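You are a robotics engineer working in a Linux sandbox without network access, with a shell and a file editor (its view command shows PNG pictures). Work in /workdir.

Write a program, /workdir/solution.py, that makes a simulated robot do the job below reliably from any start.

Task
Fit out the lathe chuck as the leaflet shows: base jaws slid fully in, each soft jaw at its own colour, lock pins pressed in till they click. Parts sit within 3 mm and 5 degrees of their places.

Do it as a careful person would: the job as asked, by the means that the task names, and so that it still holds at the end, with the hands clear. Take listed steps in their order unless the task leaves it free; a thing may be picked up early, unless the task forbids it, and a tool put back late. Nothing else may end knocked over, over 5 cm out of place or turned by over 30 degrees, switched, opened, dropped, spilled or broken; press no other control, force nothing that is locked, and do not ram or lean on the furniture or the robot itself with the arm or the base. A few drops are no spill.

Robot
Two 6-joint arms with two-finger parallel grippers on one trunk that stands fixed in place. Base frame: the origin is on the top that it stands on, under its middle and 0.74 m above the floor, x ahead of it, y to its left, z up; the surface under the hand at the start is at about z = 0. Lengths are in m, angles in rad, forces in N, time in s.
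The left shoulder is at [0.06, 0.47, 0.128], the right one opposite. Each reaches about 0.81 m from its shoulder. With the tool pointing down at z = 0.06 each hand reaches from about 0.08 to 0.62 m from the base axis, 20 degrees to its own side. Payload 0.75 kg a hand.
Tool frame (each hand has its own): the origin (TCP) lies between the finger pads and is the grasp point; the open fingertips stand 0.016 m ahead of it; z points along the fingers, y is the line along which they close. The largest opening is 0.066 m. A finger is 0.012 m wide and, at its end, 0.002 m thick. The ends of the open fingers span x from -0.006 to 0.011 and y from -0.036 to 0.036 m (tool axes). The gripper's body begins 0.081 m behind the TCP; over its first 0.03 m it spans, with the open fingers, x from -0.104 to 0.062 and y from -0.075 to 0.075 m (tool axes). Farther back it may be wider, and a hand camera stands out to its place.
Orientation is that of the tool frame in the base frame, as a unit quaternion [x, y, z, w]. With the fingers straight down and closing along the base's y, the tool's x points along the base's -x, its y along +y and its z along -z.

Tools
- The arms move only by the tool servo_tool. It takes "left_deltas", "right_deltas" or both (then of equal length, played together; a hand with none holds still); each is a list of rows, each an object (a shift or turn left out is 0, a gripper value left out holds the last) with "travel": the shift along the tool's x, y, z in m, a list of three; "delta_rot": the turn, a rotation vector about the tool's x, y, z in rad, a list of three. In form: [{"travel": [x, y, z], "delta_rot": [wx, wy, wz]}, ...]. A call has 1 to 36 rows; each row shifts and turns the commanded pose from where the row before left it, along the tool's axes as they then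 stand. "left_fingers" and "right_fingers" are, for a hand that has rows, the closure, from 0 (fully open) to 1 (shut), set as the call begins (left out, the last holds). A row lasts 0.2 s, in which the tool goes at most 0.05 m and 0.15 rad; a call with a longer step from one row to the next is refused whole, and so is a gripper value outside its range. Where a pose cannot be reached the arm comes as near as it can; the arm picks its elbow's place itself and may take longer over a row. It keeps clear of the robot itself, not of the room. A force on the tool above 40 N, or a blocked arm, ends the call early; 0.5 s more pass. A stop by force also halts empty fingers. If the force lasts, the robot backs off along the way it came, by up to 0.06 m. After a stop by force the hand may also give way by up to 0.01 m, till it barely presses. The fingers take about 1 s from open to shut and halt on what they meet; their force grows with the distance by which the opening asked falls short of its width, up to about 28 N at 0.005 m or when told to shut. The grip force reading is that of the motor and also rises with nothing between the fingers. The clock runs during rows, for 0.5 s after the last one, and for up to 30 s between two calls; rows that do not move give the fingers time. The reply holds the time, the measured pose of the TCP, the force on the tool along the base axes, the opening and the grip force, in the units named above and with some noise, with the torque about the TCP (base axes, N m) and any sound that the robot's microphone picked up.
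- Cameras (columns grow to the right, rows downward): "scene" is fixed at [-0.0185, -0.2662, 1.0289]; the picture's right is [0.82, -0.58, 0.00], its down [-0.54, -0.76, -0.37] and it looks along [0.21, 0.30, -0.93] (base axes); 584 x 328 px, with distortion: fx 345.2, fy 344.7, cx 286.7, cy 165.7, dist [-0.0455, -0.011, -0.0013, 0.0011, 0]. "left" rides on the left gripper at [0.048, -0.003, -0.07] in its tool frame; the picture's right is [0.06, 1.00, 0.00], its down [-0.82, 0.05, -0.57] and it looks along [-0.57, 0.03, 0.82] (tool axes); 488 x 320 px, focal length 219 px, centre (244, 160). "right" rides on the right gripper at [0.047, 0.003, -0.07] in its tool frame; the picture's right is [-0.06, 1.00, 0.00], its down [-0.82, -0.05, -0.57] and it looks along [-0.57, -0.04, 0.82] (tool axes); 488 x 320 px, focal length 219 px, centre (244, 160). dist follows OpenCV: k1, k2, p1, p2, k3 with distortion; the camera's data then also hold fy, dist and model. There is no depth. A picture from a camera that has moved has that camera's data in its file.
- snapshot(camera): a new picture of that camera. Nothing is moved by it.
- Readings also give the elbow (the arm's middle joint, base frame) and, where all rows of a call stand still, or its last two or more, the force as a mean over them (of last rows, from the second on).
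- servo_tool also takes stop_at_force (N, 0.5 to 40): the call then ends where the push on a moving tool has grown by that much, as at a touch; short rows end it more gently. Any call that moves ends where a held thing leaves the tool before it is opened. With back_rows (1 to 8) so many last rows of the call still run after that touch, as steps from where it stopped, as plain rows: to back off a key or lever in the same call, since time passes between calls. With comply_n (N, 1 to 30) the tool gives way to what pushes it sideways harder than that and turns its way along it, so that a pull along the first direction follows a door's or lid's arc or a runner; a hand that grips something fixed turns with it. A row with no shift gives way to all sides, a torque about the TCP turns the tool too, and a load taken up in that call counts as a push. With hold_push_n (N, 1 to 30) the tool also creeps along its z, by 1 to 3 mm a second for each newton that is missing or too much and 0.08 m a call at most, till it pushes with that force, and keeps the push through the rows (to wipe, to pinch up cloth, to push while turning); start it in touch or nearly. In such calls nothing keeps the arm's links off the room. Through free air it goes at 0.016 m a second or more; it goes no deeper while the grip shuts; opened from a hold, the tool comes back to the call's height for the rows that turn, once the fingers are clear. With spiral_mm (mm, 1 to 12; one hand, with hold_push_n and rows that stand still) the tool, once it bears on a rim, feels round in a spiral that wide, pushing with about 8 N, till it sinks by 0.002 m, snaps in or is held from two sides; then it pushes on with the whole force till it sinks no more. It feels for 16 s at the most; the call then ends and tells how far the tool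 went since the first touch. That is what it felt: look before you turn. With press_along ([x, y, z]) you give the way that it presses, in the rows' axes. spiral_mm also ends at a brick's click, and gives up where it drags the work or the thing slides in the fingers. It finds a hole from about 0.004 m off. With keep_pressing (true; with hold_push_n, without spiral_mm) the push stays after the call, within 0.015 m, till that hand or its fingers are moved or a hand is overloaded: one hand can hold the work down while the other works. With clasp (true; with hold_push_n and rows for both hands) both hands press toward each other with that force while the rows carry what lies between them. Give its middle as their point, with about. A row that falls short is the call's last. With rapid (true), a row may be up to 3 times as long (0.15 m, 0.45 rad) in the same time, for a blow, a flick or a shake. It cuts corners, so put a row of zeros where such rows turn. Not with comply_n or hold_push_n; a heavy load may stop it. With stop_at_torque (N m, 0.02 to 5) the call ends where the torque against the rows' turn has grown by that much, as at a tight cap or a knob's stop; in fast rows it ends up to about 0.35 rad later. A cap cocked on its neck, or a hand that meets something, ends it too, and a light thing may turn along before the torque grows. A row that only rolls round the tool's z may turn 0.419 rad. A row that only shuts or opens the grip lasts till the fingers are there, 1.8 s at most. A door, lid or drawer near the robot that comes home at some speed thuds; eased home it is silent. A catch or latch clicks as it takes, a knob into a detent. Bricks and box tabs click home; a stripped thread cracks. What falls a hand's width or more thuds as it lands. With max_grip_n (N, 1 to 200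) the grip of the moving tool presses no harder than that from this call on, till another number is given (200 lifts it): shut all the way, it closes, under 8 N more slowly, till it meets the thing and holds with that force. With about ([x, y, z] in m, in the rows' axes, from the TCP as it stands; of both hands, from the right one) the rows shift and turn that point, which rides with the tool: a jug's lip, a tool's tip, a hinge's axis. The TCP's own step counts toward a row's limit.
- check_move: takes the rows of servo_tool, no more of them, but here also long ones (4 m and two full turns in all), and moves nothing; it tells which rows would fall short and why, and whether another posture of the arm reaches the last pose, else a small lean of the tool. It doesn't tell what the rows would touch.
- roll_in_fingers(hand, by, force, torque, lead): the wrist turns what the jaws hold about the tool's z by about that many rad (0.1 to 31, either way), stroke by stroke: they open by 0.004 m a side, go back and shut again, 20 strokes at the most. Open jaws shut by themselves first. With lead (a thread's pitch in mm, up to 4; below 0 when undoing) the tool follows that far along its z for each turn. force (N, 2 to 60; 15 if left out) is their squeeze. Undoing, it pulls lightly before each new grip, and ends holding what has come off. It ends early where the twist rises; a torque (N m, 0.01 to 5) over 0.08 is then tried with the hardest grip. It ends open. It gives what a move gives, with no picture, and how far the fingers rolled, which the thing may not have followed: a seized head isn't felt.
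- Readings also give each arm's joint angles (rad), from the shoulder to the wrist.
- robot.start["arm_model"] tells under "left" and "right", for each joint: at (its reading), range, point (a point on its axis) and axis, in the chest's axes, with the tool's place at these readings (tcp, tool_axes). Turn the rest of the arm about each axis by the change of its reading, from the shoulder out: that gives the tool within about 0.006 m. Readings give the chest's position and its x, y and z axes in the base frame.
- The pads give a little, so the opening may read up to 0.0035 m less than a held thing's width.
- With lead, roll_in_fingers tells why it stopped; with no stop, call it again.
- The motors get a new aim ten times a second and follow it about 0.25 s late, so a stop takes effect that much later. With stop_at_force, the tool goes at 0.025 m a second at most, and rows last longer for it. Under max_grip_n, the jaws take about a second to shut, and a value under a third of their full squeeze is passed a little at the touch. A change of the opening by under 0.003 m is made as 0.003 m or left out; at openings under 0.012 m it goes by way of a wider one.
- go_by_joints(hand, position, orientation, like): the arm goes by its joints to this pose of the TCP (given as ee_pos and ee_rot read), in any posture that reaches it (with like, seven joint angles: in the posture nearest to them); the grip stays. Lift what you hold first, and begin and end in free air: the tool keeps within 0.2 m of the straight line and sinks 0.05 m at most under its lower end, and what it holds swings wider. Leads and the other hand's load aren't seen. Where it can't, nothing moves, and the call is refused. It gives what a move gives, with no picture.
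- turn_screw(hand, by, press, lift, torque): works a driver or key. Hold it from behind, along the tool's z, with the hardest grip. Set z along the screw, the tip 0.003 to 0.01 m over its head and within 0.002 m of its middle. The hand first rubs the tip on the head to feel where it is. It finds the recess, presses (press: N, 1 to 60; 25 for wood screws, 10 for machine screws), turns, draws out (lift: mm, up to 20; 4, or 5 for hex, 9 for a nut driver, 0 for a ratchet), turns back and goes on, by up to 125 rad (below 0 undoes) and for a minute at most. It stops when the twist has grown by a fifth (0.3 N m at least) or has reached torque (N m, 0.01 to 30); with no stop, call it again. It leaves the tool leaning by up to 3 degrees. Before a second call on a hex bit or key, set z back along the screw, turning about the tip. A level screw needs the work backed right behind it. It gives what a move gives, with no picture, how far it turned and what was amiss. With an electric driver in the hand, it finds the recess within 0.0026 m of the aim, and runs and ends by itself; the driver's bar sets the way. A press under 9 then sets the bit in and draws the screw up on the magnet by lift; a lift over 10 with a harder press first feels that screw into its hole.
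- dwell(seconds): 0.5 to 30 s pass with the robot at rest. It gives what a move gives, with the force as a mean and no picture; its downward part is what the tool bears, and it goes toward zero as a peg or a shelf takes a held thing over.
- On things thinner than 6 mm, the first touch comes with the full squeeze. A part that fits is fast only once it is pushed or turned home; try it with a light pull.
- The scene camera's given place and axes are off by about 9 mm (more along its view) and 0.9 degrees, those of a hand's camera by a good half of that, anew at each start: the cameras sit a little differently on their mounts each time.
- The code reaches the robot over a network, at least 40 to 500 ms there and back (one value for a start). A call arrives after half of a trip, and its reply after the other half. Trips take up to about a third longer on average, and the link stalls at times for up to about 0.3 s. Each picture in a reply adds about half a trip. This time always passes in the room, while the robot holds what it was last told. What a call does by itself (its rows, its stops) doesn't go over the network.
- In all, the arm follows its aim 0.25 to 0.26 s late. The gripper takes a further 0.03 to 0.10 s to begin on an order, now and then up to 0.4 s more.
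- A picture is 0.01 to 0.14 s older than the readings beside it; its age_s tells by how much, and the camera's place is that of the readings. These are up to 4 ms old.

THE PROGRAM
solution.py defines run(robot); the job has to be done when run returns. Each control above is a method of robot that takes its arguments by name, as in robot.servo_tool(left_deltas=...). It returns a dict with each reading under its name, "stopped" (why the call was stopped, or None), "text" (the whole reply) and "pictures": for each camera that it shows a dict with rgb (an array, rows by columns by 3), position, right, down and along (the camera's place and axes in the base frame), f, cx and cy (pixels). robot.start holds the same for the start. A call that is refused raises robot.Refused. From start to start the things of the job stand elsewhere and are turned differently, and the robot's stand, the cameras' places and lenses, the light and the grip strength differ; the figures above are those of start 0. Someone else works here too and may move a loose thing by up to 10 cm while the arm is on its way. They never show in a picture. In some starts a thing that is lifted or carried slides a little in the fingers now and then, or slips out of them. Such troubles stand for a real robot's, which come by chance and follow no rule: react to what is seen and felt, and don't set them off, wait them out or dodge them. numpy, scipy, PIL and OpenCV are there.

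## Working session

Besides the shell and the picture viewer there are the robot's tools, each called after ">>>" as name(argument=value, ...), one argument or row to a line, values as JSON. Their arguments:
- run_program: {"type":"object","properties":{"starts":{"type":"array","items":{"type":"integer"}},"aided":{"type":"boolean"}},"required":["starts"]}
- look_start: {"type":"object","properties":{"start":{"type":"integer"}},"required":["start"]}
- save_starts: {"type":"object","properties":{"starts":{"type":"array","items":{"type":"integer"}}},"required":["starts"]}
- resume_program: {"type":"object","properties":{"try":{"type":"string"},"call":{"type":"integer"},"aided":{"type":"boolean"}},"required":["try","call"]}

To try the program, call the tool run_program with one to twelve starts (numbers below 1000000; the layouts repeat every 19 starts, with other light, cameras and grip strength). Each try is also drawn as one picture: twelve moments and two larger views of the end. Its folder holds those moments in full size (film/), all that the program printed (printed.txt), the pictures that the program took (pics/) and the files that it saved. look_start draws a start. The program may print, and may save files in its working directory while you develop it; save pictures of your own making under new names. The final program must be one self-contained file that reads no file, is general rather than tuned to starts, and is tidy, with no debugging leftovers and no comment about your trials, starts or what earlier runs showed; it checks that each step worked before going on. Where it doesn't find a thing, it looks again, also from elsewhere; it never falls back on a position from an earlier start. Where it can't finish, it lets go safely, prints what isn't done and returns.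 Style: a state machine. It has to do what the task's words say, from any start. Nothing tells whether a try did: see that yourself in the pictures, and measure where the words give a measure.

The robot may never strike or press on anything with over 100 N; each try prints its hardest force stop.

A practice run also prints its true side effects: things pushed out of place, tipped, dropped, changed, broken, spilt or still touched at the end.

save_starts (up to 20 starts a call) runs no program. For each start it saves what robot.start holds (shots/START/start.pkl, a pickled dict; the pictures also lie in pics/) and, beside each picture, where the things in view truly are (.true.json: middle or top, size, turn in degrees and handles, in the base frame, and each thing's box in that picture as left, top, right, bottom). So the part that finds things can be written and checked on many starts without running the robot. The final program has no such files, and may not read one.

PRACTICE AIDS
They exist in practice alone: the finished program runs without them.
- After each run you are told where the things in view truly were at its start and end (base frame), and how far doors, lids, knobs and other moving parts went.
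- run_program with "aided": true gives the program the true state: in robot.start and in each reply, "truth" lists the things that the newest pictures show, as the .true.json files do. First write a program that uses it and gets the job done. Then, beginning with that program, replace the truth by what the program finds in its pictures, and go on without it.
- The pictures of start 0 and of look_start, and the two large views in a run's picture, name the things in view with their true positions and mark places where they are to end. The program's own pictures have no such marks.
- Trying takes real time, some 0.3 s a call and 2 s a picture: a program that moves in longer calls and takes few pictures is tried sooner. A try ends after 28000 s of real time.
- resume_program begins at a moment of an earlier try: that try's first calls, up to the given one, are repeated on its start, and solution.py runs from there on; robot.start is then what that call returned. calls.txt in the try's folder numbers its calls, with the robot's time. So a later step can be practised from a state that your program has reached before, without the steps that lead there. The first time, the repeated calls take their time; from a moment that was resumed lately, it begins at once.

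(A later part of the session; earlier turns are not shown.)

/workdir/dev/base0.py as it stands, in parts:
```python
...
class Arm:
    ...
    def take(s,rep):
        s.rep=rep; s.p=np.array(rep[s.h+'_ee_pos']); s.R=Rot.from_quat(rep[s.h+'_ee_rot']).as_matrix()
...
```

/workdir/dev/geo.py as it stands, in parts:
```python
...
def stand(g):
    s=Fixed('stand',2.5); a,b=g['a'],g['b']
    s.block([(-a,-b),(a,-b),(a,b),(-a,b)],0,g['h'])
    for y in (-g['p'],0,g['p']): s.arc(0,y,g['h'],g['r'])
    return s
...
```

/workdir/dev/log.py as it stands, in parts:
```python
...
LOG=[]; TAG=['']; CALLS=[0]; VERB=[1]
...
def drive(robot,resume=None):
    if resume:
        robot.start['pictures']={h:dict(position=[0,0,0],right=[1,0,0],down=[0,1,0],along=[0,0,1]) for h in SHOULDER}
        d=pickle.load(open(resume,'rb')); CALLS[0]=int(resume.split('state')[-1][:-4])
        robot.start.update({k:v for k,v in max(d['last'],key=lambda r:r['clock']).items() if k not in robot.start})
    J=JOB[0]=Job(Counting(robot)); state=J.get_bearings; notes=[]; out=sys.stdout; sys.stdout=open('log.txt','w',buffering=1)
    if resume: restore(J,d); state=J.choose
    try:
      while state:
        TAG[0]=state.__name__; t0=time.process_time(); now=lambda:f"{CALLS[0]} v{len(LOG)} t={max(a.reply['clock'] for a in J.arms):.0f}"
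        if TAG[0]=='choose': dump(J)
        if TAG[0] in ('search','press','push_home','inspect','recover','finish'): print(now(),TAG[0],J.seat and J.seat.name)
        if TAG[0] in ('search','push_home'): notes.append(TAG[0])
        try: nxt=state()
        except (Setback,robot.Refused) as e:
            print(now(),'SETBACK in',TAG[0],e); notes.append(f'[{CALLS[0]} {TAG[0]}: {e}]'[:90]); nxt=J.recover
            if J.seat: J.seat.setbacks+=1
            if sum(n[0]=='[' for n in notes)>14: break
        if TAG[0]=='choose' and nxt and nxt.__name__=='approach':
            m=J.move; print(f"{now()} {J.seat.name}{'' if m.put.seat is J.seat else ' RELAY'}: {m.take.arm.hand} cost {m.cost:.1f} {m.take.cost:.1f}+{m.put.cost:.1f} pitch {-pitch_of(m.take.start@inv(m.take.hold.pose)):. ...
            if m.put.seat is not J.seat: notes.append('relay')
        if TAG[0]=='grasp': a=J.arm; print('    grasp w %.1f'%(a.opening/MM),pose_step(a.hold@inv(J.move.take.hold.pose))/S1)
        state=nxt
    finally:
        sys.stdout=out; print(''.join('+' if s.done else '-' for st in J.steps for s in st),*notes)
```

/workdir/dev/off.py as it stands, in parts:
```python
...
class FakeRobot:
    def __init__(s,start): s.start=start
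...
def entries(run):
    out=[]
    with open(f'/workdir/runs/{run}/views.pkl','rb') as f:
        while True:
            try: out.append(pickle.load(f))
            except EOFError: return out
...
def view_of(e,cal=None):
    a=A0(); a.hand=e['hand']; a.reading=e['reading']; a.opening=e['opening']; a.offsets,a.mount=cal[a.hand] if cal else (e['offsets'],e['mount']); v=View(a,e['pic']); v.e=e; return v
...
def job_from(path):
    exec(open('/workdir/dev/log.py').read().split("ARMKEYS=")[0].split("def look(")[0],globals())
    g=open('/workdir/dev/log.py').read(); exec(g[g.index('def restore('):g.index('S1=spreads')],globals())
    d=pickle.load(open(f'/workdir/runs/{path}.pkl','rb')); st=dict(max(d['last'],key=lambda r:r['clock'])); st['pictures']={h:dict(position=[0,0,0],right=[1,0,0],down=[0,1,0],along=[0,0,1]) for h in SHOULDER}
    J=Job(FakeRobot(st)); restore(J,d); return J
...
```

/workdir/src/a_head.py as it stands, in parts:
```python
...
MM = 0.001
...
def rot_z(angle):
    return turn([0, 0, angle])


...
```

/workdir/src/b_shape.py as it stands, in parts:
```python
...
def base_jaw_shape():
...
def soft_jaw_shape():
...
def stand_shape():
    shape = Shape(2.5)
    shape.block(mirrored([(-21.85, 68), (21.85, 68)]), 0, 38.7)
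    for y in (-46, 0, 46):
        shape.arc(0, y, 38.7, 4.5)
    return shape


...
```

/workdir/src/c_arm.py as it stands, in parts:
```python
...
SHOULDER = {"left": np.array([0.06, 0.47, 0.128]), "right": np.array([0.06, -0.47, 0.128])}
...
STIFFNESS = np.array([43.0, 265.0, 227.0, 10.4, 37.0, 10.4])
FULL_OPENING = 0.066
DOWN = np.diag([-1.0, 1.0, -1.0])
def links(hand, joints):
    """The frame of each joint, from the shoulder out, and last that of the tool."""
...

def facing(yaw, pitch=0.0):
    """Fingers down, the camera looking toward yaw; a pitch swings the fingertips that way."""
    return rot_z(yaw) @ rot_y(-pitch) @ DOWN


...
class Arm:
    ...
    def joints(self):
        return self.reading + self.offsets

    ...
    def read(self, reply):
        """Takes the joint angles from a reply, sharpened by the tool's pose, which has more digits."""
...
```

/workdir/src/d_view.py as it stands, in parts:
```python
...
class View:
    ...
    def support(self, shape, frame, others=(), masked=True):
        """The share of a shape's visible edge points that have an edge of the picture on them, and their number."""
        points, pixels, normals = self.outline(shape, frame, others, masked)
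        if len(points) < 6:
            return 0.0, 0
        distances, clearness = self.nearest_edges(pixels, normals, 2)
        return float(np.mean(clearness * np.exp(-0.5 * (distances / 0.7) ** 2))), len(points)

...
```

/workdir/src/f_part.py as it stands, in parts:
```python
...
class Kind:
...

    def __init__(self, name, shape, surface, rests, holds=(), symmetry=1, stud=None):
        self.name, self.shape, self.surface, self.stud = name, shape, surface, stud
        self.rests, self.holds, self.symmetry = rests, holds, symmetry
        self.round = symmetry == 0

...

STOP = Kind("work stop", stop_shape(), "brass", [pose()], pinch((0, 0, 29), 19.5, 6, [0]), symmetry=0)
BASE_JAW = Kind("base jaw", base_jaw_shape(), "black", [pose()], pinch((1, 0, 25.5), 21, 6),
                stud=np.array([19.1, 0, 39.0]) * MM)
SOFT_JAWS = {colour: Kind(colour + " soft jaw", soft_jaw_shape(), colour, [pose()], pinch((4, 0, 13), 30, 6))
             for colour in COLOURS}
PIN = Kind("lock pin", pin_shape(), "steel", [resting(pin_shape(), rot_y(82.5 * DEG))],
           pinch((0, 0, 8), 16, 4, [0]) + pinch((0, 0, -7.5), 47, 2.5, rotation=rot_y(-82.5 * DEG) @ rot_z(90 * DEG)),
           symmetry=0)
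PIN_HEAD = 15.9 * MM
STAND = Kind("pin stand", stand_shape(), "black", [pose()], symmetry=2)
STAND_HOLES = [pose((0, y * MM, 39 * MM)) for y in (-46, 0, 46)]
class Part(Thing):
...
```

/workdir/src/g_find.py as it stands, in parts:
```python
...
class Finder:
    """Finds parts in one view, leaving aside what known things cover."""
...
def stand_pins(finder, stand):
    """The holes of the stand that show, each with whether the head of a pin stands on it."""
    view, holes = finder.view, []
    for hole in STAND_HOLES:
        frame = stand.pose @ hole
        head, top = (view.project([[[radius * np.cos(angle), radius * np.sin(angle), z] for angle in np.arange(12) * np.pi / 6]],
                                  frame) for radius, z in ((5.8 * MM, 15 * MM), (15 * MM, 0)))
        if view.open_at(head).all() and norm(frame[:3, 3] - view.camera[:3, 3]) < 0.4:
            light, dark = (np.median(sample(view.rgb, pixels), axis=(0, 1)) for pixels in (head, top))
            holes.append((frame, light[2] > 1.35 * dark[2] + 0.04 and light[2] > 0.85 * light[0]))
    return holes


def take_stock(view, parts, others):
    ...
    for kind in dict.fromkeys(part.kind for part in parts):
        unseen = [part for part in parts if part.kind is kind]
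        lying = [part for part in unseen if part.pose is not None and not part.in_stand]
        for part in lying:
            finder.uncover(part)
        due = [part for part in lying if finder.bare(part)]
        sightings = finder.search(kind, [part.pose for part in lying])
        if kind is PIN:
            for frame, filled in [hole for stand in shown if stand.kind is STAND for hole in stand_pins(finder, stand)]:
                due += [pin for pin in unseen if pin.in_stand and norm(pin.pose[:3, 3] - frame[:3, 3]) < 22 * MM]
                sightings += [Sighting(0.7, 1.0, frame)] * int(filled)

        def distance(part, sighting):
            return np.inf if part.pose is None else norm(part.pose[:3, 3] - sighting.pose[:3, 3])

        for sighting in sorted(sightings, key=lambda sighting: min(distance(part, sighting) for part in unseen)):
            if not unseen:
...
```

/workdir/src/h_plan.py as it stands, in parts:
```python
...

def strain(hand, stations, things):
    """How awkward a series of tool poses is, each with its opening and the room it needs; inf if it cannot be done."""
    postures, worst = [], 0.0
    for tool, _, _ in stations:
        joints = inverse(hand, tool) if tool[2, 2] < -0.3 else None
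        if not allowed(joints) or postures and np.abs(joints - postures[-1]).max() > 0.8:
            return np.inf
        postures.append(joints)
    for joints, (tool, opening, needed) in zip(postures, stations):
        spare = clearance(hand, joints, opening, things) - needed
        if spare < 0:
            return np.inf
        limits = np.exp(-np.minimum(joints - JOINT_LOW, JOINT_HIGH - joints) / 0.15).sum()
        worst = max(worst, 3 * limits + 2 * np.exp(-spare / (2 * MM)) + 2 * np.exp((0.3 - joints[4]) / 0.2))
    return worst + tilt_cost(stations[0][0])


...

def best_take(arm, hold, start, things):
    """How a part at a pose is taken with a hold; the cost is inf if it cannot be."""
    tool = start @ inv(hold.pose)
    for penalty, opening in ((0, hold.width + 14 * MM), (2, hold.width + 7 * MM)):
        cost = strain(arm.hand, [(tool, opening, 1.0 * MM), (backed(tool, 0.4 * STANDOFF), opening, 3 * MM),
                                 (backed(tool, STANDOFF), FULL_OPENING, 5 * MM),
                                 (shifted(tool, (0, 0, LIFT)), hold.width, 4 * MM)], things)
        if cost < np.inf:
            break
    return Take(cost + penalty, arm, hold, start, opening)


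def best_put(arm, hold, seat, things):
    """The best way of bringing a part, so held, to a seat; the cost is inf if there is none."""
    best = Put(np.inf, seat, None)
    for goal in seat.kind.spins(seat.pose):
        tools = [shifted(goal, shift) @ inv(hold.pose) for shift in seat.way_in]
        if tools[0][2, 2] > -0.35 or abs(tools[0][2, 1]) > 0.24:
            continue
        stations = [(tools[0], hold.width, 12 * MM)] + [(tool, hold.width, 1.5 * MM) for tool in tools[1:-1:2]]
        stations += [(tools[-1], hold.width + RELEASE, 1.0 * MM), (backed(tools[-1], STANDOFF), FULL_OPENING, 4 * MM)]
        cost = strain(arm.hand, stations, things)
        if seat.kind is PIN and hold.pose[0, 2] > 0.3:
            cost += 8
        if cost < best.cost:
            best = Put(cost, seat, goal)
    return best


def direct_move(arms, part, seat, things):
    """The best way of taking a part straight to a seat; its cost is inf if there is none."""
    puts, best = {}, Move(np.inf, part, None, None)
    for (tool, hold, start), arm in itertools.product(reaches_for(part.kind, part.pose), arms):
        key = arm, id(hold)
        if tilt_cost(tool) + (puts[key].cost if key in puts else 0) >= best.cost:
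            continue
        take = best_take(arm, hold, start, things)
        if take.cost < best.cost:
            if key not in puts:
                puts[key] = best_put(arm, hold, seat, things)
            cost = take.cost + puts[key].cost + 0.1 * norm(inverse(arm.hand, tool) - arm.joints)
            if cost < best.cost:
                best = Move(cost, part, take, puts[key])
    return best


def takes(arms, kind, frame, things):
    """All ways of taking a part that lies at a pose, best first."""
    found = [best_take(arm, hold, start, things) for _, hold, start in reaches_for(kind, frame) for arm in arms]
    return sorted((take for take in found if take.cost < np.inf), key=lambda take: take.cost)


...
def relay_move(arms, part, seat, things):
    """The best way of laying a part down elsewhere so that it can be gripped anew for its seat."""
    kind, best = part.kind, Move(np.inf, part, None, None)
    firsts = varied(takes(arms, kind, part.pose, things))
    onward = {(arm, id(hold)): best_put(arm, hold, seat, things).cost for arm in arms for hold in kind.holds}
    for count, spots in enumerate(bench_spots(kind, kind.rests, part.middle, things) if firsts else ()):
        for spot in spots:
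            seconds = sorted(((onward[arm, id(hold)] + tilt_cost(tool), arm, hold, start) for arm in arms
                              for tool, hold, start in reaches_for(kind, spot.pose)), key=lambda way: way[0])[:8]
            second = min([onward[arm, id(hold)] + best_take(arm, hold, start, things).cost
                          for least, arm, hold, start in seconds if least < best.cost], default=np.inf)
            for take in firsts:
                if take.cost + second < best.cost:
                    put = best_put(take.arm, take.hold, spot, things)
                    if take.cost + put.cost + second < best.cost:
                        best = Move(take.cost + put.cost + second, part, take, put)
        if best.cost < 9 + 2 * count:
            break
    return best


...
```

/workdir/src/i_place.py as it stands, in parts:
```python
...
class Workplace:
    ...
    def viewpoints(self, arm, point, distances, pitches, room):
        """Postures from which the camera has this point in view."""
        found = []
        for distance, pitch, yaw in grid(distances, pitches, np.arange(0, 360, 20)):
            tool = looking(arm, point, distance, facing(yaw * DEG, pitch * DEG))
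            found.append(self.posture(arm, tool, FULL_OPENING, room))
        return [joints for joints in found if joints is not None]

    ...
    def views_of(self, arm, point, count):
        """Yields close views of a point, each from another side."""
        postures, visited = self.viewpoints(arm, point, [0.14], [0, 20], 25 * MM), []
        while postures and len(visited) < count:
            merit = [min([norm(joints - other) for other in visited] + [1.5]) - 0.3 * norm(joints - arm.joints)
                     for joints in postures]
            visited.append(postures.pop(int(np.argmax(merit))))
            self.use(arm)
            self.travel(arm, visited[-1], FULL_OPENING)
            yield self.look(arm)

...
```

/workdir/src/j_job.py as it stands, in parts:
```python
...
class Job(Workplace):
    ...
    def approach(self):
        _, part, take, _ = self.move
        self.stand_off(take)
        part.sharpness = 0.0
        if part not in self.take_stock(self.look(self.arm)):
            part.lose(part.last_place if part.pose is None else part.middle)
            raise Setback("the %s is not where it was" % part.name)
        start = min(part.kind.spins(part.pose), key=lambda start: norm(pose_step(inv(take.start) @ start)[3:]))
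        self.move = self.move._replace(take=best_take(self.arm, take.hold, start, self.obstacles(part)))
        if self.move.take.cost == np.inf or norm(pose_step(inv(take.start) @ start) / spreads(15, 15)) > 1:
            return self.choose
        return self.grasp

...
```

```bash
cd /workdir; for r in 1 3 4 6; do awk '/: (left|right) cost/{n=$5" "$6" "$7; c=0} /^    push/{c++; if(c==1){match($0,/F \[[^]]*\]/); s=substr($0,RSTART+3,RLENGTH-4); split(s,a," "); printf "%s %s; ", n, a[3]}}' runs/015_start$r/log.txt; echo; done; grep -v "stops so far: [0-9]*$" runs/015_start5/log.txt | grep -v "^    push" | tail -42 | cut -c1-170 | head -24
```

```text
work stop: left -2.7; base jaw at -5.1; base jaw at -3.3; base jaw at -3.1; green soft jaw: -0.3; red soft jaw: -2.6; blue soft jaw: -0.4; 
work stop: left -1.4; base jaw at -4.8; base jaw at -2.6; base jaw at -2.1; green soft jaw: -3.3; red soft jaw: -1.8; blue soft jaw: -1.2; lock pin at -0.3; lock pin at -0.7; lock pin at 3.6; lock pin at -0.5; lock pin at 4.4; lock pin at -1.1; 
work stop: left -1.9; base jaw at -4.1; base jaw at -2.9; base jaw at -4.7; green soft jaw: -0.9; red soft jaw: -2.7; blue soft jaw: -0.9; lock pin at -1.; lock pin at -0.8; lock pin at 3.6; lock pin at -1.2; 
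work stop: left -3.6; base jaw at -3.; base jaw at -1.6; base jaw at -3.9; red soft jaw: -0.9; green soft jaw: -1.2; blue soft jaw: -1.9; lock pin at -0.8; lock pin at 0.5; 
    grasp w 21.0 [-1.2  0.  -0.  -0.  -0.2  0. ]
      # 464 stops so far: 4 stopped in row 5 (right hand): the arm was blocked; the commanded pose is now the measured one
464 v185 t=1147 SETBACK in bring the right arm was stopped on its way
464 v185 t=1147 recover the base jaw at blue
    sight 185 hold [ 0.2  0.1  0.2 -0.4  0.2  0. ] drift [-0.1 -0.5  0.1]
    sight 186 hold [0.1 0.  0.2 0.  0.1 0. ] drift [-0.1 -0.5  0.2]
477 v187 t=1174 SETBACK in insert the base jaw at blue is blocked
477 v187 t=1174 recover the base jaw at blue
    sight 187 hold [ 0.2  0.  -0.2 -0.  -0.4  0.3] drift [-0.1 -0.6  0.1]
    sight 188 hold [ 0.1 -0.   0.1 -0.1 -0.   0. ] drift [-0.1 -0.5  0.2]
490 v189 t=1197 SETBACK in insert the base jaw at blue is blocked
490 v189 t=1197 recover the base jaw at blue
    sight 189 hold [ 0.4  0.  -0.3  0.1 -0.8  0.1] drift [-0.1 -0.6  0.3]
    sight 190 hold [ 0.2  0.   0.2  0.1 -0.   0. ] drift [-0.2 -0.4  0.3]
502 v191 t=1218 SETBACK in insert the base jaw at blue is blocked
502 v191 t=1218 recover the base jaw at blue
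    sight 191 hold [ 0.  -0.1 -0.1 -0.1  0.   0.1] drift [-0.1 -0.4  0.3]
    sight 192 hold [ 0.  0. -0. -0. -0. -0.] drift [-0.1 -0.4  0.1]
511 v193 t=1233 SETBACK in insert the base jaw at blue is blocked
511 v193 t=1233 recover the base jaw at blue
    sight 193 hold [ 1.3 -0.1  0.1 -0.1 -3.3 -0.3] drift [-0.2 -0.6  0.2]
    sight 194 hold [-0.   0.1 -0.  -0.   0.  -0.2] drift [-0.1 -0.2  0.1]
523 v195 t=1257 SETBACK in insert the base jaw at blue is blocked
523 v195 t=1257 recover the base jaw at blue
```

```bash
cd /workdir; cp -r src /tmp/src_ctx3; python3 - <<'E'
import re
def sub(f,a,b,n=1):
    s=open(f).read(); assert s.count(a)>=1,(f,a); open(f,'w').write(s.replace(a,b) if n==0 else s.replace(a,b,n))
# shoulder burden
sub('src/c_arm.py','''def facing(''','''def burden(hand, joints, mass):
    """The share of the shoulder's strength that the arm's own weight and a load take up."""
    outward = rot_z(joints[0])[:, 0]
    elbow, _, wrist, _, tool = (np.array([frame[:3, 3] for frame in links(hand, joints)[2:]]) - SHOULDER[hand]) @ outward
    return 9.81 * (0.8 * elbow + 0.77 * wrist + (0.4 + mass) * tool) / SHOULDER_TORQUE


def facing(''')
sub('src/c_arm.py','FULL_OPENING = 0.066','SHOULDER_TORQUE = 10.8\nFULL_OPENING = 0.066')
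sub('src/f_part.py','''    def __init__(self, name, shape, surface, rests, holds=(), symmetry=1, stud=None):
        self.name, self.shape, self.surface, self.stud = name, shape, surface, stud''','''    def __init__(self, name, shape, surface, mass, rests, holds=(), symmetry=1, stud=None):
        self.name, self.shape, self.surface, self.mass, self.stud = name, shape, surface, mass, stud''')
sub('src/f_part.py','"brass", [','"brass", 0.24, [')
sub('src/f_part.py','base_jaw_shape(), "black", [','base_jaw_shape(), "black", 0.33, [')
sub('src/f_part.py','soft_jaw_shape(), colour, [','soft_jaw_shape(), colour, 0.13, [')
sub('src/f_part.py','"steel", [','"steel", 0.04, [')
sub('src/f_part.py','stand_shape(), "black", [','stand_shape(), "black", 0.0, [')
sub('src/h_plan.py','def strain(hand, stations, things):','def strain(hand, stations, things, mass=0.0):')
sub('src/h_plan.py','''        if spare < 0:
            return np.inf''','''        effort = burden(hand, joints, mass)
        if spare < 0 or effort > 1:
            return np.inf''')
sub('src/h_plan.py','''        worst = max(worst, 3 * limits + 2 * np.exp(-spare / (2 * MM)) + 2 * np.exp((0.3 - joints[4]) / 0.2))''',
'''        worst = max(worst, 3 * limits + 2 * np.exp(-spare / (2 * MM)) + 2 * np.exp((0.3 - joints[4]) / 0.2)
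                    + 4 * np.exp((effort - 1) / 0.03))''')
sub('src/h_plan.py','def best_take(arm, hold, start, things):','def best_take(arm, kind, hold, start, things):')
sub('src/h_plan.py','hold.width, 4 * MM)], things)','hold.width, 4 * MM)], things, kind.mass)')
sub('src/h_plan.py','''        cost = strain(arm.hand, stations, things)
        if seat.kind is PIN''','''        cost = strain(arm.hand, stations, things, seat.kind.mass)
        if seat.kind is PIN''')
sub('src/h_plan.py','take = best_take(arm, hold,','take = best_take(arm, part.kind, hold,')
sub('src/h_plan.py','[best_take(arm, hold,','[best_take(arm, kind, hold,')
sub('src/h_plan.py','+ best_take(arm, hold,','+ best_take(arm, kind, hold,')
sub('src/j_job.py','best_take(self.arm, take.hold,','best_take(self.arm, part.kind, take.hold,')
sub('src/i_place.py','self.viewpoints(arm, point, [0.14], [0, 20], 25 * MM), []','self.viewpoints(arm, point, [0.15, 0.18], [0, 20], 25 * MM), []')
sub('src/g_find.py','for stand in shown if stand.kind is STAND for','for stand in finder.stands for')
E
grep -n "finder.stands" src/g_find.py; python3 - <<'E'
s=open('/workdir/src/g_find.py').read()
s=s.replace("""            for frame, filled in [hole for stand in finder.stands for hole in stand_pins(finder, stand)]:""","""            stands = [part for part in parts if part.kind is STAND and part.pose is not None]
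            for frame, filled in [hole for stand in stands for hole in stand_pins(finder, stand)]:""")
s=s.replace("""    view, holes = finder.view, []
""","""    view, holes = finder.view, []
    if view.support(stand.shape, stand.pose)[0] < 0.25:
        return holes
""")
open('/workdir/src/g_find.py','w').write(s)
s=open('/workdir/dev/log.py').read()
s=s.replace("if sum(n[0]=='[' for n in notes)>14: break","if sum(n[0]=='[' for n in notes)>LIMIT: break")
s=s.replace("LOG=[];","LIMIT=6; LOG=[];")
s=s.replace("        state=nxt\n","        state=nxt\n        if notes.count('search')>LIMIT+1: break\n")
open('/workdir/dev/log.py','w').write(s)
E
cat > dev/t.py <<'E'
exec(open('/workdir/dev/off.py').read())
for r in ['015_start6','015_start5']:
  E=entries(r)
  for e in E[:64]:
    st=e['parts'][0][1]
    if st is None: continue
    v=view_of(e); s=Part(STAND); s.pose=st
    sup=v.support(s.shape,st)
    if sup[1]>30: print(e['i'],e['tag'],'%.2f %d'%sup,[int(f) for _,f in stand_pins(Finder(v,[]),s)],end='; ')
  print()
E
python3 dev/t.py; dev/mk.sh
```

```text
177:            for frame, filled in [hole for stand in finder.stands for hole in stand_pins(finder, stand)]:
16 survey 0.87 213 [0, 1]; 17 survey 0.66 108 [0]; 21 survey 0.28 138 [0]; 22 survey 0.77 130 [0]; 24 survey 0.76 165 []; 25 survey 0.81 291 []; 34 check 0.44 62 []; 35 approach 0.43 86 []; 36 bring 0.38 139 [0]; 37 bring 0.29 92 []; 38 check 0.80 53 []; 39 approach 0.57 56 []; 52 bring 0.49 102 []; 53 bring 0.71 47 []; 54 check 0.52 203 []; 59 approach 0.55 187 [0, 1, 0]; 60 search 0.57 260 [0, 1, 0]; 61 approach 0.79 187 [0, 1, 0]; 62 search 0.89 260 [0, 1, 0]; 63 approach 0.61 186 [0, 1, 0]; 
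17 survey 0.71 136 [0, 1]; 19 survey 0.17 52 []; 21 survey 0.43 242 [1, 0]; 22 survey 0.65 55 []; 23 survey 0.64 79 []; 42 bring 0.48 184 [0, 0]; 43 bring 0.07 46 []; 44 check 0.45 279 []; 51 search 0.50 262 []; 61 search 0.84 265 []; 
```

>>> run_program(
  starts=[7,8,9,10,11,12,13,14,15,16,17,18],
  aided=true,
)

```text
start 7: the program ran to its end; ended at 965 s after 412 calls; force stops 0; side effects: none; picture: runs/017_start7/film.png
truly, at the start (base frame, m): brass work stop middle [0.103, 0.32, 0.022], turned 37.0 degrees; base jaw middle [0.058, 0.134, 0.02], turned 37.0 degrees; red soft jaw middle [0.196, -0.19, 0.012], turned 15.0 degrees; base jaw middle [0.193, 0.264, 0.02], turned 141.0 degrees; blue soft jaw middle [0.319, -0.096, 0.012], turned 96.0 degrees; base jaw middle [0.287, 0.268, 0.02], turned 32.0 degrees; green soft jaw middle [0.169, -0.09, 0.012], turned 173.0 degrees; lock pin middle [0.17, -0.311, 0.007], turned 26.0 degrees; lock pin middle [0.206, -0.347, 0.007], turned 111.0 degrees; lock pin middle [0.33, -0.254, 0.007], turned -92.0 degrees; leaflet middle [0.543, 0.059, 0.133], turned -107.0 degrees; black pin stand middle [0.205, -0.255, 0.02], turned -90.0 degrees
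truly, at the end (base frame, m): brass work stop middle [0.195, 0.05, 0.076], turned 130.0 degrees; base jaw middle [0.222, 0.003, 0.074], turned -60.0 degrees; red soft jaw middle [0.143, 0.05, 0.092], turned -180.0 degrees; base jaw middle [0.141, 0.05, 0.074], turned 180.0 degrees; blue soft jaw middle [0.221, 0.005, 0.092], turned -60.0 degrees; green soft jaw middle [0.222, 0.096, 0.092], turned 60.0 degrees; lock pin middle [0.221, 0.005, 0.097], turned -45.0 degrees; lock pin middle [0.143, 0.05, 0.097], turned -34.0 degrees; lock pin middle [0.222, 0.096, 0.097], turned -50.0 degrees; black pin stand middle [0.205, -0.255, 0.02], turned -90.0 degrees; safety goggles middle [0.57, -0.45, 0.037], turned -102.0 degrees; oil can middle [0.57, 0.551, 0.093], turned -70.0 degrees
++++++++++ search relay relay relay [383 insert: the lock pin at blue is blocked]

start 8: the program ran to its end; ended at 781 s after 332 calls; force stops 0; side effects: none; picture: runs/017_start8/film.png
truly, at the start (base frame, m): brass work stop middle [0.203, 0.293, 0.022], turned -64.0 degrees; base jaw middle [0.083, 0.102, 0.02], turned -100.0 degrees; red soft jaw middle [0.209, -0.224, 0.012], turned -156.0 degrees; base jaw middle [0.296, 0.211, 0.02], turned 100.0 degrees; blue soft jaw middle [0.411, -0.191, 0.012], turned -169.0 degrees; base jaw middle [0.397, 0.113, 0.02], turned 124.0 degrees; green soft jaw middle [0.336, -0.18, 0.012], turned -92.0 degrees; lock pin middle [0.226, -0.356, 0.007], turned 112.0 degrees; lock pin middle [0.273, -0.338, 0.007], turned -135.0 degrees; lock pin middle [0.413, -0.337, 0.007], turned 66.0 degrees; black pin stand middle [0.305, -0.305, 0.02], turned -90.0 degrees; leaflet middle [0.626, 0.018, 0.133], turned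 -94.0 degrees; safety goggles middle [0.67, -0.5, 0.037], turned -102.0 degrees
truly, at the end (base frame, m): brass work stop middle [0.295, 0.0, 0.076], turned -149.0 degrees; base jaw middle [0.322, -0.047, 0.074], turned -60.0 degrees; red soft jaw middle [0.243, 0.0, 0.092], turned -180.0 degrees; base jaw middle [0.241, 0.0, 0.074], turned -180.0 degrees; blue soft jaw middle [0.321, -0.046, 0.092], turned -60.0 degrees; base jaw middle [0.323, 0.049, 0.074], turned 60.0 degrees; green soft jaw middle [0.322, 0.047, 0.092], turned 60.0 degrees; lock pin middle [0.322, 0.047, 0.097], turned -164.0 degrees; lock pin middle [0.273, -0.338, 0.007], turned -135.0 degrees; lock pin middle [0.243, 0.0, 0.097], turned -56.0 degrees; black pin stand middle [0.305, -0.305, 0.02], turned -90.0 degrees; safety goggles middle [0.67, -0.5, 0.037], turned -102.0 degrees
+++++++++- search search relay

start 9: the program ran to its end; ended at 521 s after 240 calls; force stops 0; side effects: ch green is still touched; picture: runs/017_start9/film.png
truly, at the start (base frame, m): brass work stop middle [0.203, 0.341, 0.022], turned -113.0 degrees; base jaw middle [0.086, 0.076, 0.02], turned -72.0 degrees; red soft jaw middle [0.14, -0.133, 0.012], turned 98.0 degrees; base jaw middle [0.281, 0.144, 0.02], turned 73.0 degrees; blue soft jaw middle [0.248, -0.166, 0.012], turned 169.0 degrees; base jaw middle [0.351, 0.172, 0.02], turned 107.0 degrees; green soft jaw middle [0.022, -0.206, 0.012], turned 169.0 degrees; lock pin middle [0.104, -0.341, 0.007], turned 149.0 degrees; lock pin middle [0.326, -0.255, 0.007], turned -19.0 degrees; oil can middle [0.62, 0.501, 0.093], turned -70.0 degrees; safety goggles middle [0.62, -0.5, 0.037], turned -102.0 degrees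; black pin stand middle [0.174, -0.317, 0.02], turned -96.0 degrees
truly, at the end (base frame, m): brass work stop middle [0.245, 0.0, 0.076], turned 81.0 degrees; base jaw middle [0.191, 0.0, 0.074], turned 180.0 degrees; red soft jaw middle [0.14, -0.133, 0.012], turned 98.0 degrees; base jaw middle [0.272, 0.047, 0.074], turned 60.0 degrees; blue soft jaw middle [0.248, -0.166, 0.012], turned 169.0 degrees; base jaw middle [0.272, -0.047, 0.074], turned -60.0 degrees; green soft jaw middle [0.021, -0.173, 0.016], turned 155.0 degrees; lock pin middle [0.326, -0.255, 0.007], turned -19.0 degrees; black pin stand middle [0.174, -0.317, 0.02], turned -96.0 degrees; oil can middle [0.62, 0.501, 0.093], turned -70.0 degrees
++++------ [125 bring: the left arm was stopped on its way] search [191 grasp: the green soft jaw did not come up] search [203 grasp: the fingers did not close on the part] [212 grasp: the fingers did not close on the part] [222 grasp: the fingers did not close on the part] [231 grasp: the fingers did not close on the part] [240 grasp: the fingers did not close on the part]

start 10: the program ran to its end; ended at 1051 s after 425 calls; force stops 0; side effects: none; picture: runs/017_start10/film.png
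truly, at the start (base frame, m): brass work stop middle [0.115, 0.247, 0.022], turned 168.0 degrees; base jaw middle [0.193, 0.159, 0.02], turned -49.0 degrees; red soft jaw middle [0.34, -0.104, 0.012], turned 83.0 degrees; base jaw middle [0.308, 0.219, 0.02], turned 15.0 degrees; blue soft jaw middle [0.428, -0.039, 0.012], turned 85.0 degrees; base jaw middle [0.319, 0.323, 0.02], turned -85.0 degrees; green soft jaw middle [0.083, -0.071, 0.012], turned 15.0 degrees; lock pin middle [0.158, -0.239, 0.007], turned 32.0 degrees; lock pin middle [0.319, -0.203, 0.007], turned -56.0 degrees; lock pin middle [0.444, -0.246, 0.007], turned -117.0 degrees; black pin stand middle [0.227, -0.264, 0.02], turned -89.0 degrees; leaflet middle [0.62, 0.048, 0.133], turned -88.0 degrees
truly, at the end (base frame, m): brass work stop middle [0.295, 0.05, 0.076], turned -84.0 degrees; base jaw middle [0.241, 0.05, 0.074], turned -180.0 degrees; red soft jaw middle [0.243, 0.05, 0.092], turned -180.0 degrees; base jaw middle [0.322, 0.003, 0.074], turned -60.0 degrees; blue soft jaw middle [0.321, 0.005, 0.092], turned -60.0 degrees; base jaw middle [0.322, 0.097, 0.074], turned 60.0 degrees; green soft jaw middle [0.322, 0.095, 0.092], turned 60.0 degrees; lock pin middle [0.243, 0.05, 0.097], turned 176.0 degrees; lock pin middle [0.321, 0.095, 0.097], turned -63.0 degrees; lock pin middle [0.321, 0.005, 0.097], turned -49.0 degrees; black pin stand middle [0.227, -0.264, 0.02], turned -89.0 degrees; safety goggles middle [0.67, -0.45, 0.037], turned -102.0 degrees
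++++++++++ search [151 approach: the base jaw is not where it was] search relay relay [395 insert: the lock pin at blue is blocked]

start 11: the program ran to its end; ended at 969 s after 437 calls; force stops 0; side effects: none; picture: runs/017_start11/film.png
truly, at the start (base frame, m): brass work stop middle [0.285, 0.316, 0.022], turned -14.0 degrees; base jaw middle [0.076, 0.281, 0.02], turned 138.0 degrees; red soft jaw middle [0.26, -0.228, 0.012], turned -124.0 degrees; base jaw middle [0.201, 0.238, 0.02], turned -89.0 degrees; blue soft jaw middle [0.373, -0.125, 0.012], turned -156.0 degrees; base jaw middle [0.444, 0.099, 0.02], turned 39.0 degrees; green soft jaw middle [0.131, -0.107, 0.012], turned -11.0 degrees; lock pin middle [0.206, -0.259, 0.007], turned 7.0 degrees; lock pin middle [0.299, -0.342, 0.007], turned -123.0 degrees; lock pin middle [0.428, -0.216, 0.007], turned -92.0 degrees; black pin stand middle [0.26, -0.3, 0.02], turned -96.0 degrees; leaflet middle [0.606, -0.069, 0.133], turned -85.0 degrees; safety goggles middle [0.67, -0.45, 0.037], turned -102.0 degrees
truly, at the end (base frame, m): brass work stop middle [0.295, 0.05, 0.076], turned -8.0 degrees; base jaw middle [0.241, 0.05, 0.074], turned -180.0 degrees; red soft jaw middle [0.243, 0.05, 0.092], turned 180.0 degrees; base jaw middle [0.323, 0.003, 0.074], turned -60.0 degrees; blue soft jaw middle [0.322, 0.005, 0.092], turned -60.0 degrees; base jaw middle [0.323, 0.098, 0.074], turned 60.0 degrees; green soft jaw middle [0.322, 0.096, 0.092], turned 60.0 degrees; lock pin middle [0.322, 0.096, 0.097], turned -58.0 degrees; lock pin middle [0.321, 0.005, 0.097], turned -47.0 degrees; lock pin middle [0.243, 0.05, 0.097], turned -154.0 degrees; black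 pin stand middle [0.26, -0.3, 0.02], turned -96.0 degrees; safety goggles middle [0.67, -0.45, 0.037], turned -102.0 degrees
++++++++++ search relay relay [350 insert: the lock pin at red is blocked] relay

start 12: the program ran to its end; ended at 845 s after 400 calls; force stops 0; side effects: none; picture: runs/017_start12/film.png
truly, at the start (base frame, m): brass work stop middle [0.449, 0.348, 0.022], turned -67.0 degrees; base jaw middle [0.115, 0.147, 0.02], turned -48.0 degrees; red soft jaw middle [0.292, -0.176, 0.012], turned -40.0 degrees; base jaw middle [0.24, 0.197, 0.02], turned -64.0 degrees; blue soft jaw middle [0.437, -0.178, 0.012], turned -53.0 degrees; base jaw middle [0.432, 0.115, 0.02], turned -38.0 degrees; green soft jaw middle [0.098, -0.14, 0.012], turned 170.0 degrees; lock pin middle [0.201, -0.286, 0.007], turned -130.0 degrees; lock pin middle [0.341, -0.311, 0.007], turned -76.0 degrees; lock pin middle [0.4, -0.283, 0.007], turned 134.0 degrees; black pin stand middle [0.305, -0.255, 0.02], turned -90.0 degrees; leaflet middle [0.605, 0.021, 0.133], turned -84.0 degrees
truly, at the end (base frame, m): brass work stop middle [0.295, 0.05, 0.076], turned 108.0 degrees; base jaw middle [0.322, 0.003, 0.074], turned -60.0 degrees; red soft jaw middle [0.243, 0.05, 0.092], turned 180.0 degrees; base jaw middle [0.241, 0.05, 0.074], turned -180.0 degrees; blue soft jaw middle [0.321, 0.005, 0.092], turned -60.0 degrees; green soft jaw middle [0.321, 0.095, 0.092], turned 60.0 degrees; lock pin middle [0.321, 0.005, 0.097], turned -94.0 degrees; lock pin middle [0.243, 0.05, 0.097], turned -176.0 degrees; lock pin middle [0.321, 0.095, 0.097], turned -64.0 degrees; black pin stand middle [0.305, -0.255, 0.02], turned -90.0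 degrees; safety goggles middle [0.67, -0.45, 0.037], turned -102.0 degrees
++++++++++ search search [93 approach: the base jaw is not where it was] search relay [321 insert: the lock pin at red is blocked] relay

start 13: the program ran to its end; ended at 792 s after 373 calls; force stops 0; side effects: none; picture: runs/017_start13/film.png
truly, at the start (base frame, m): brass work stop middle [0.342, 0.354, 0.022], turned 26.0 degrees; base jaw middle [0.033, 0.266, 0.02], turned 47.0 degrees; red soft jaw middle [0.064, 0.083, 0.012], turned -93.0 degrees; base jaw middle [0.155, 0.335, 0.02], turned -62.0 degrees; blue soft jaw middle [0.331, 0.048, 0.012], turned 21.0 degrees; base jaw middle [0.322, 0.243, 0.02], turned 114.0 degrees; green soft jaw middle [0.065, -0.074, 0.012], turned 166.0 degrees; lock pin middle [0.143, -0.193, 0.007], turned 91.0 degrees; lock pin middle [0.253, -0.112, 0.007], turned -133.0 degrees; lock pin middle [0.331, -0.105, 0.007], turned 28.0 degrees; safety goggles middle [0.57, -0.35, 0.037], turned -102.0 degrees; leaflet middle [0.535, 0.133, 0.133], turned -97.0 degrees; black pin stand middle [0.221, -0.202, 0.02], turned -94.0 degrees
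truly, at the end (base frame, m): brass work stop middle [0.195, 0.15, 0.076], turned 9.0 degrees; base jaw middle [0.141, 0.15, 0.074], turned -180.0 degrees; red soft jaw middle [0.143, 0.15, 0.092], turned 180.0 degrees; base jaw middle [0.222, 0.103, 0.074], turned -60.0 degrees; blue soft jaw middle [0.221, 0.105, 0.092], turned -60.0 degrees; base jaw middle [0.223, 0.197, 0.074], turned 60.0 degrees; green soft jaw middle [0.222, 0.195, 0.092], turned 60.0 degrees; lock pin middle [0.221, 0.105, 0.097], turned -43.0 degrees; lock pin middle [0.221, 0.195, 0.097], turned -108.0 degrees; lock pin middle [0.143, 0.15, 0.097], turned -72.0 degrees; safety goggles middle [0.57, -0.35, 0.037], turned -102.0 degrees; black pin stand middle [0.221, -0.2, 0.02], turned -95.0 degrees; oil can middle [0.57, 0.65, 0.093], turned -70.0 degrees
++++++++++ relay

start 14: the program ran to its end; ended at 857 s after 401 calls; force stops 0; side effects: none; picture: runs/017_start14/film.png
truly, at the start (base frame, m): brass work stop middle [0.049, 0.252, 0.022], turned 88.0 degrees; base jaw middle [0.132, 0.151, 0.02], turned -156.0 degrees; red soft jaw middle [0.333, -0.118, 0.012], turned -55.0 degrees; base jaw middle [0.337, 0.263, 0.02], turned 16.0 degrees; blue soft jaw middle [0.419, -0.059, 0.012], turned -80.0 degrees; base jaw middle [0.436, 0.088, 0.02], turned 90.0 degrees; green soft jaw middle [0.195, -0.145, 0.012], turned -115.0 degrees; lock pin middle [0.272, -0.337, 0.007], turned -125.0 degrees; lock pin middle [0.358, -0.187, 0.007], turned 67.0 degrees; lock pin middle [0.451, -0.266, 0.007], turned -4.0 degrees; black pin stand middle [0.338, -0.243, 0.02], turned -81.0 degrees; leaflet middle [0.62, 0.134, 0.133], turned -94.0 degrees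; safety goggles middle [0.67, -0.45, 0.037], turned -102.0 degrees
truly, at the end (base frame, m): brass work stop middle [0.295, 0.05, 0.076], turned -100.0 degrees; base jaw middle [0.241, 0.05, 0.074], turned 180.0 degrees; red soft jaw middle [0.243, 0.05, 0.092], turned 180.0 degrees; base jaw middle [0.322, 0.003, 0.074], turned -60.0 degrees; blue soft jaw middle [0.321, 0.005, 0.092], turned -61.0 degrees; green soft jaw middle [0.321, 0.095, 0.092], turned 60.0 degrees; lock pin middle [0.321, 0.095, 0.097], turned -63.0 degrees; lock pin middle [0.321, 0.005, 0.097], turned -118.0 degrees; lock pin middle [0.243, 0.05, 0.097], turned -148.0 degrees; black pin stand middle [0.338, -0.243, 0.02], turned -81.0 degrees; safety goggles middle [0.67, -0.45, 0.037], turned -102.0 degrees
++++++++++ search search relay relay push_home

start 15: the program ran to its end; ended at 664 s after 310 calls; force stops 0; side effects: none; picture: runs/017_start15/film.png
truly, at the start (base frame, m): brass work stop middle [0.156, 0.234, 0.022], turned 177.0 degrees; base jaw middle [0.103, 0.003, 0.02], turned 25.0 degrees; red soft jaw middle [0.237, -0.19, 0.012], turned 46.0 degrees; base jaw middle [0.276, 0.138, 0.02], turned -116.0 degrees; blue soft jaw middle [0.338, -0.193, 0.012], turned -138.0 degrees; base jaw middle [0.37, 0.232, 0.02], turned -97.0 degrees; green soft jaw middle [0.12, -0.192, 0.012], turned 30.0 degrees; lock pin middle [0.258, -0.407, 0.007], turned 119.0 degrees; lock pin middle [0.3, -0.281, 0.007], turned 151.0 degrees; lock pin middle [0.461, -0.375, 0.007], turned -126.0 degrees; black pin stand middle [0.4, -0.324, 0.02], turned -122.0 degrees
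truly, at the end (base frame, m): brass work stop middle [0.295, -0.05, 0.076], turned -10.0 degrees; red soft jaw middle [0.243, -0.05, 0.092], turned 180.0 degrees; base jaw middle [0.322, -0.003, 0.074], turned 60.0 degrees; blue soft jaw middle [0.321, -0.096, 0.092], turned -60.0 degrees; base jaw middle [0.241, -0.05, 0.074], turned 180.0 degrees; green soft jaw middle [0.321, -0.005, 0.092], turned 60.0 degrees; lock pin middle [0.321, -0.005, 0.097], turned -61.0 degrees; lock pin middle [0.321, -0.096, 0.097], turned -49.0 degrees; lock pin middle [0.461, -0.375, 0.007], turned -126.0 degrees; black pin stand middle [0.402, -0.322, 0.02], turned -124.0 degrees; safety goggles middle [0.67, -0.55, 0.037], turned -102.0 degrees
+++++++-++ [140 insert: the base jaw at red is blocked]

start 16: the program ran to its end; ended at 800 s after 395 calls; force stops 0; side effects: none; picture: runs/017_start16/film.png
truly, at the start (base frame, m): brass work stop middle [0.452, 0.232, 0.022], turned 79.0 degrees; base jaw middle [0.176, 0.31, 0.02], turned -165.0 degrees; red soft jaw middle [0.439, -0.061, 0.012], turned -165.0 degrees; base jaw middle [0.344, 0.163, 0.02], turned 46.0 degrees; blue soft jaw middle [0.368, -0.157, 0.012], turned 19.0 degrees; base jaw middle [0.317, 0.314, 0.02], turned 107.0 degrees; green soft jaw middle [0.172, -0.073, 0.012], turned 100.0 degrees; lock pin middle [0.178, -0.299, 0.007], turned 101.0 degrees; lock pin middle [0.312, -0.25, 0.007], turned 67.0 degrees; lock pin middle [0.349, -0.356, 0.032], turned -96.0 degrees; black pin stand middle [0.304, -0.351, 0.02], turned -96.0 degrees; leaflet middle [0.623, 0.079, 0.133], turned -82.0 degrees
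truly, at the end (base frame, m): brass work stop middle [0.295, 0.0, 0.076], turned -89.0 degrees; base jaw middle [0.322, 0.047, 0.074], turned 60.0 degrees; red soft jaw middle [0.243, 0.0, 0.092], turned 180.0 degrees; base jaw middle [0.241, 0.0, 0.074], turned -180.0 degrees; blue soft jaw middle [0.321, -0.046, 0.092], turned -60.0 degrees; green soft jaw middle [0.321, 0.045, 0.092], turned 60.0 degrees; lock pin middle [0.178, -0.296, 0.007], turned 40.0 degrees; lock pin middle [0.312, -0.25, 0.007], turned 67.0 degrees; lock pin middle [0.321, 0.045, 0.097], turned 45.0 degrees; black pin stand middle [0.314, -0.35, 0.02], turned -96.0 degrees
+++++++-+- search [118 insert: the base jaw at blue is blocked] push_home [331 grasp: the fingers met something on their way down] [346 grasp: the fingers met something on their way down] [350 approach: the right arm was stopped on its way] [366 grasp: the fingers met something on their way down] [381 grasp: the fingers met something on their way down] [395 grasp: the fingers met something on their way down]

start 17: the program ran to its end; ended at 866 s after 402 calls; force stops 0; side effects: none; picture: runs/017_start17/film.png
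truly, at the start (base frame, m): brass work stop middle [0.283, 0.338, 0.022], turned 102.0 degrees; base jaw middle [0.122, 0.168, 0.02], turned 12.0 degrees; red soft jaw middle [0.321, -0.128, 0.012], turned -78.0 degrees; base jaw middle [0.442, 0.307, 0.02], turned 127.0 degrees; blue soft jaw middle [0.378, -0.056, 0.012], turned 9.0 degrees; base jaw middle [0.446, 0.156, 0.02], turned -43.0 degrees; green soft jaw middle [0.139, -0.048, 0.012], turned -9.0 degrees; lock pin middle [0.281, -0.281, 0.007], turned -78.0 degrees; lock pin middle [0.202, -0.175, 0.007], turned -121.0 degrees; lock pin middle [0.416, -0.125, 0.007], turned 33.0 degrees; black pin stand middle [0.163, -0.209, 0.02], turned -105.0 degrees; leaflet middle [0.623, 0.076, 0.133], turned -88.0 degrees
truly, at the end (base frame, m): brass work stop middle [0.295, 0.1, 0.076], turned 169.0 degrees; base jaw middle [0.323, 0.052, 0.074], turned -60.0 degrees; red soft jaw middle [0.243, 0.099, 0.092], turned 180.0 degrees; base jaw middle [0.241, 0.1, 0.074], turned 180.0 degrees; blue soft jaw middle [0.322, 0.054, 0.092], turned -60.0 degrees; base jaw middle [0.322, 0.147, 0.074], turned 60.0 degrees; green soft jaw middle [0.321, 0.145, 0.092], turned 60.0 degrees; lock pin middle [0.322, 0.054, 0.097], turned -63.0 degrees; lock pin middle [0.321, 0.145, 0.097], turned -100.0 degrees; lock pin middle [0.243, 0.1, 0.097], turned -50.0 degrees; black pin stand middle [0.163, -0.209, 0.02], turned -105.0 degrees; safety goggles middle [0.67, -0.4, 0.037], turned -102.0 degrees
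++++++++++ search search [242 grasp: the green soft jaw did not come up] search [295 insert: the lock pin at green is blocked] [367 bring: the right arm was stopped on its way] search

start 18: the program ran to its end; ended at 990 s after 451 calls; force stops 0; side effects: none; picture: runs/017_start18/film.png
truly, at the start (base frame, m): brass work stop middle [0.224, 0.272, 0.022], turned -4.0 degrees; base jaw middle [0.198, 0.196, 0.02], turned -177.0 degrees; red soft jaw middle [0.233, -0.128, 0.012], turned -96.0 degrees; base jaw middle [0.311, 0.266, 0.02], turned -77.0 degrees; blue soft jaw middle [0.362, -0.159, 0.012], turned 92.0 degrees; base jaw middle [0.39, 0.196, 0.02], turned -167.0 degrees; green soft jaw middle [0.116, -0.158, 0.012], turned -13.0 degrees; lock pin middle [0.178, -0.285, 0.007], turned 102.0 degrees; lock pin middle [0.312, -0.35, 0.007], turned -125.0 degrees; lock pin middle [0.381, -0.224, 0.007], turned 92.0 degrees; leaflet middle [0.553, -0.047, 0.133], turned -85.0 degrees; black pin stand middle [0.254, -0.263, 0.02], turned -82.0 degrees; safety goggles middle [0.62, -0.45, 0.037], turned -102.0 degrees
truly, at the end (base frame, m): brass work stop middle [0.245, 0.05, 0.076], turned -14.0 degrees; base jaw middle [0.272, 0.003, 0.074], turned -60.0 degrees; red soft jaw middle [0.193, 0.051, 0.092], turned -180.0 degrees; base jaw middle [0.272, 0.098, 0.074], turned 60.0 degrees; blue soft jaw middle [0.271, 0.005, 0.092], turned -60.0 degrees; base jaw middle [0.191, 0.05, 0.074], turned -180.0 degrees; green soft jaw middle [0.271, 0.097, 0.092], turned 60.0 degrees; lock pin middle [0.271, 0.005, 0.097], turned -110.0 degrees; lock pin middle [0.271, 0.097, 0.097], turned -72.0 degrees; lock pin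 middle [0.193, 0.051, 0.097], turned -88.0 degrees; black pin stand middle [0.254, -0.263, 0.02], turned -82.0 degrees; safety goggles middle [0.62, -0.45, 0.037], turned -102.0 degrees; oil can middle [0.62, 0.551, 0.093], turned -70.0 degrees
++++++++++ [111 insert: the base jaw at blue is blocked] [209 grasp: the red soft jaw did not come up] search relay [331 bring: the right arm was stopped on its way] search relay [392 bring: the right arm was stopped on its way] search [411 insert: the lock pin at blue is blocked] [421 insert: the lock pin at blue is blocked]
```

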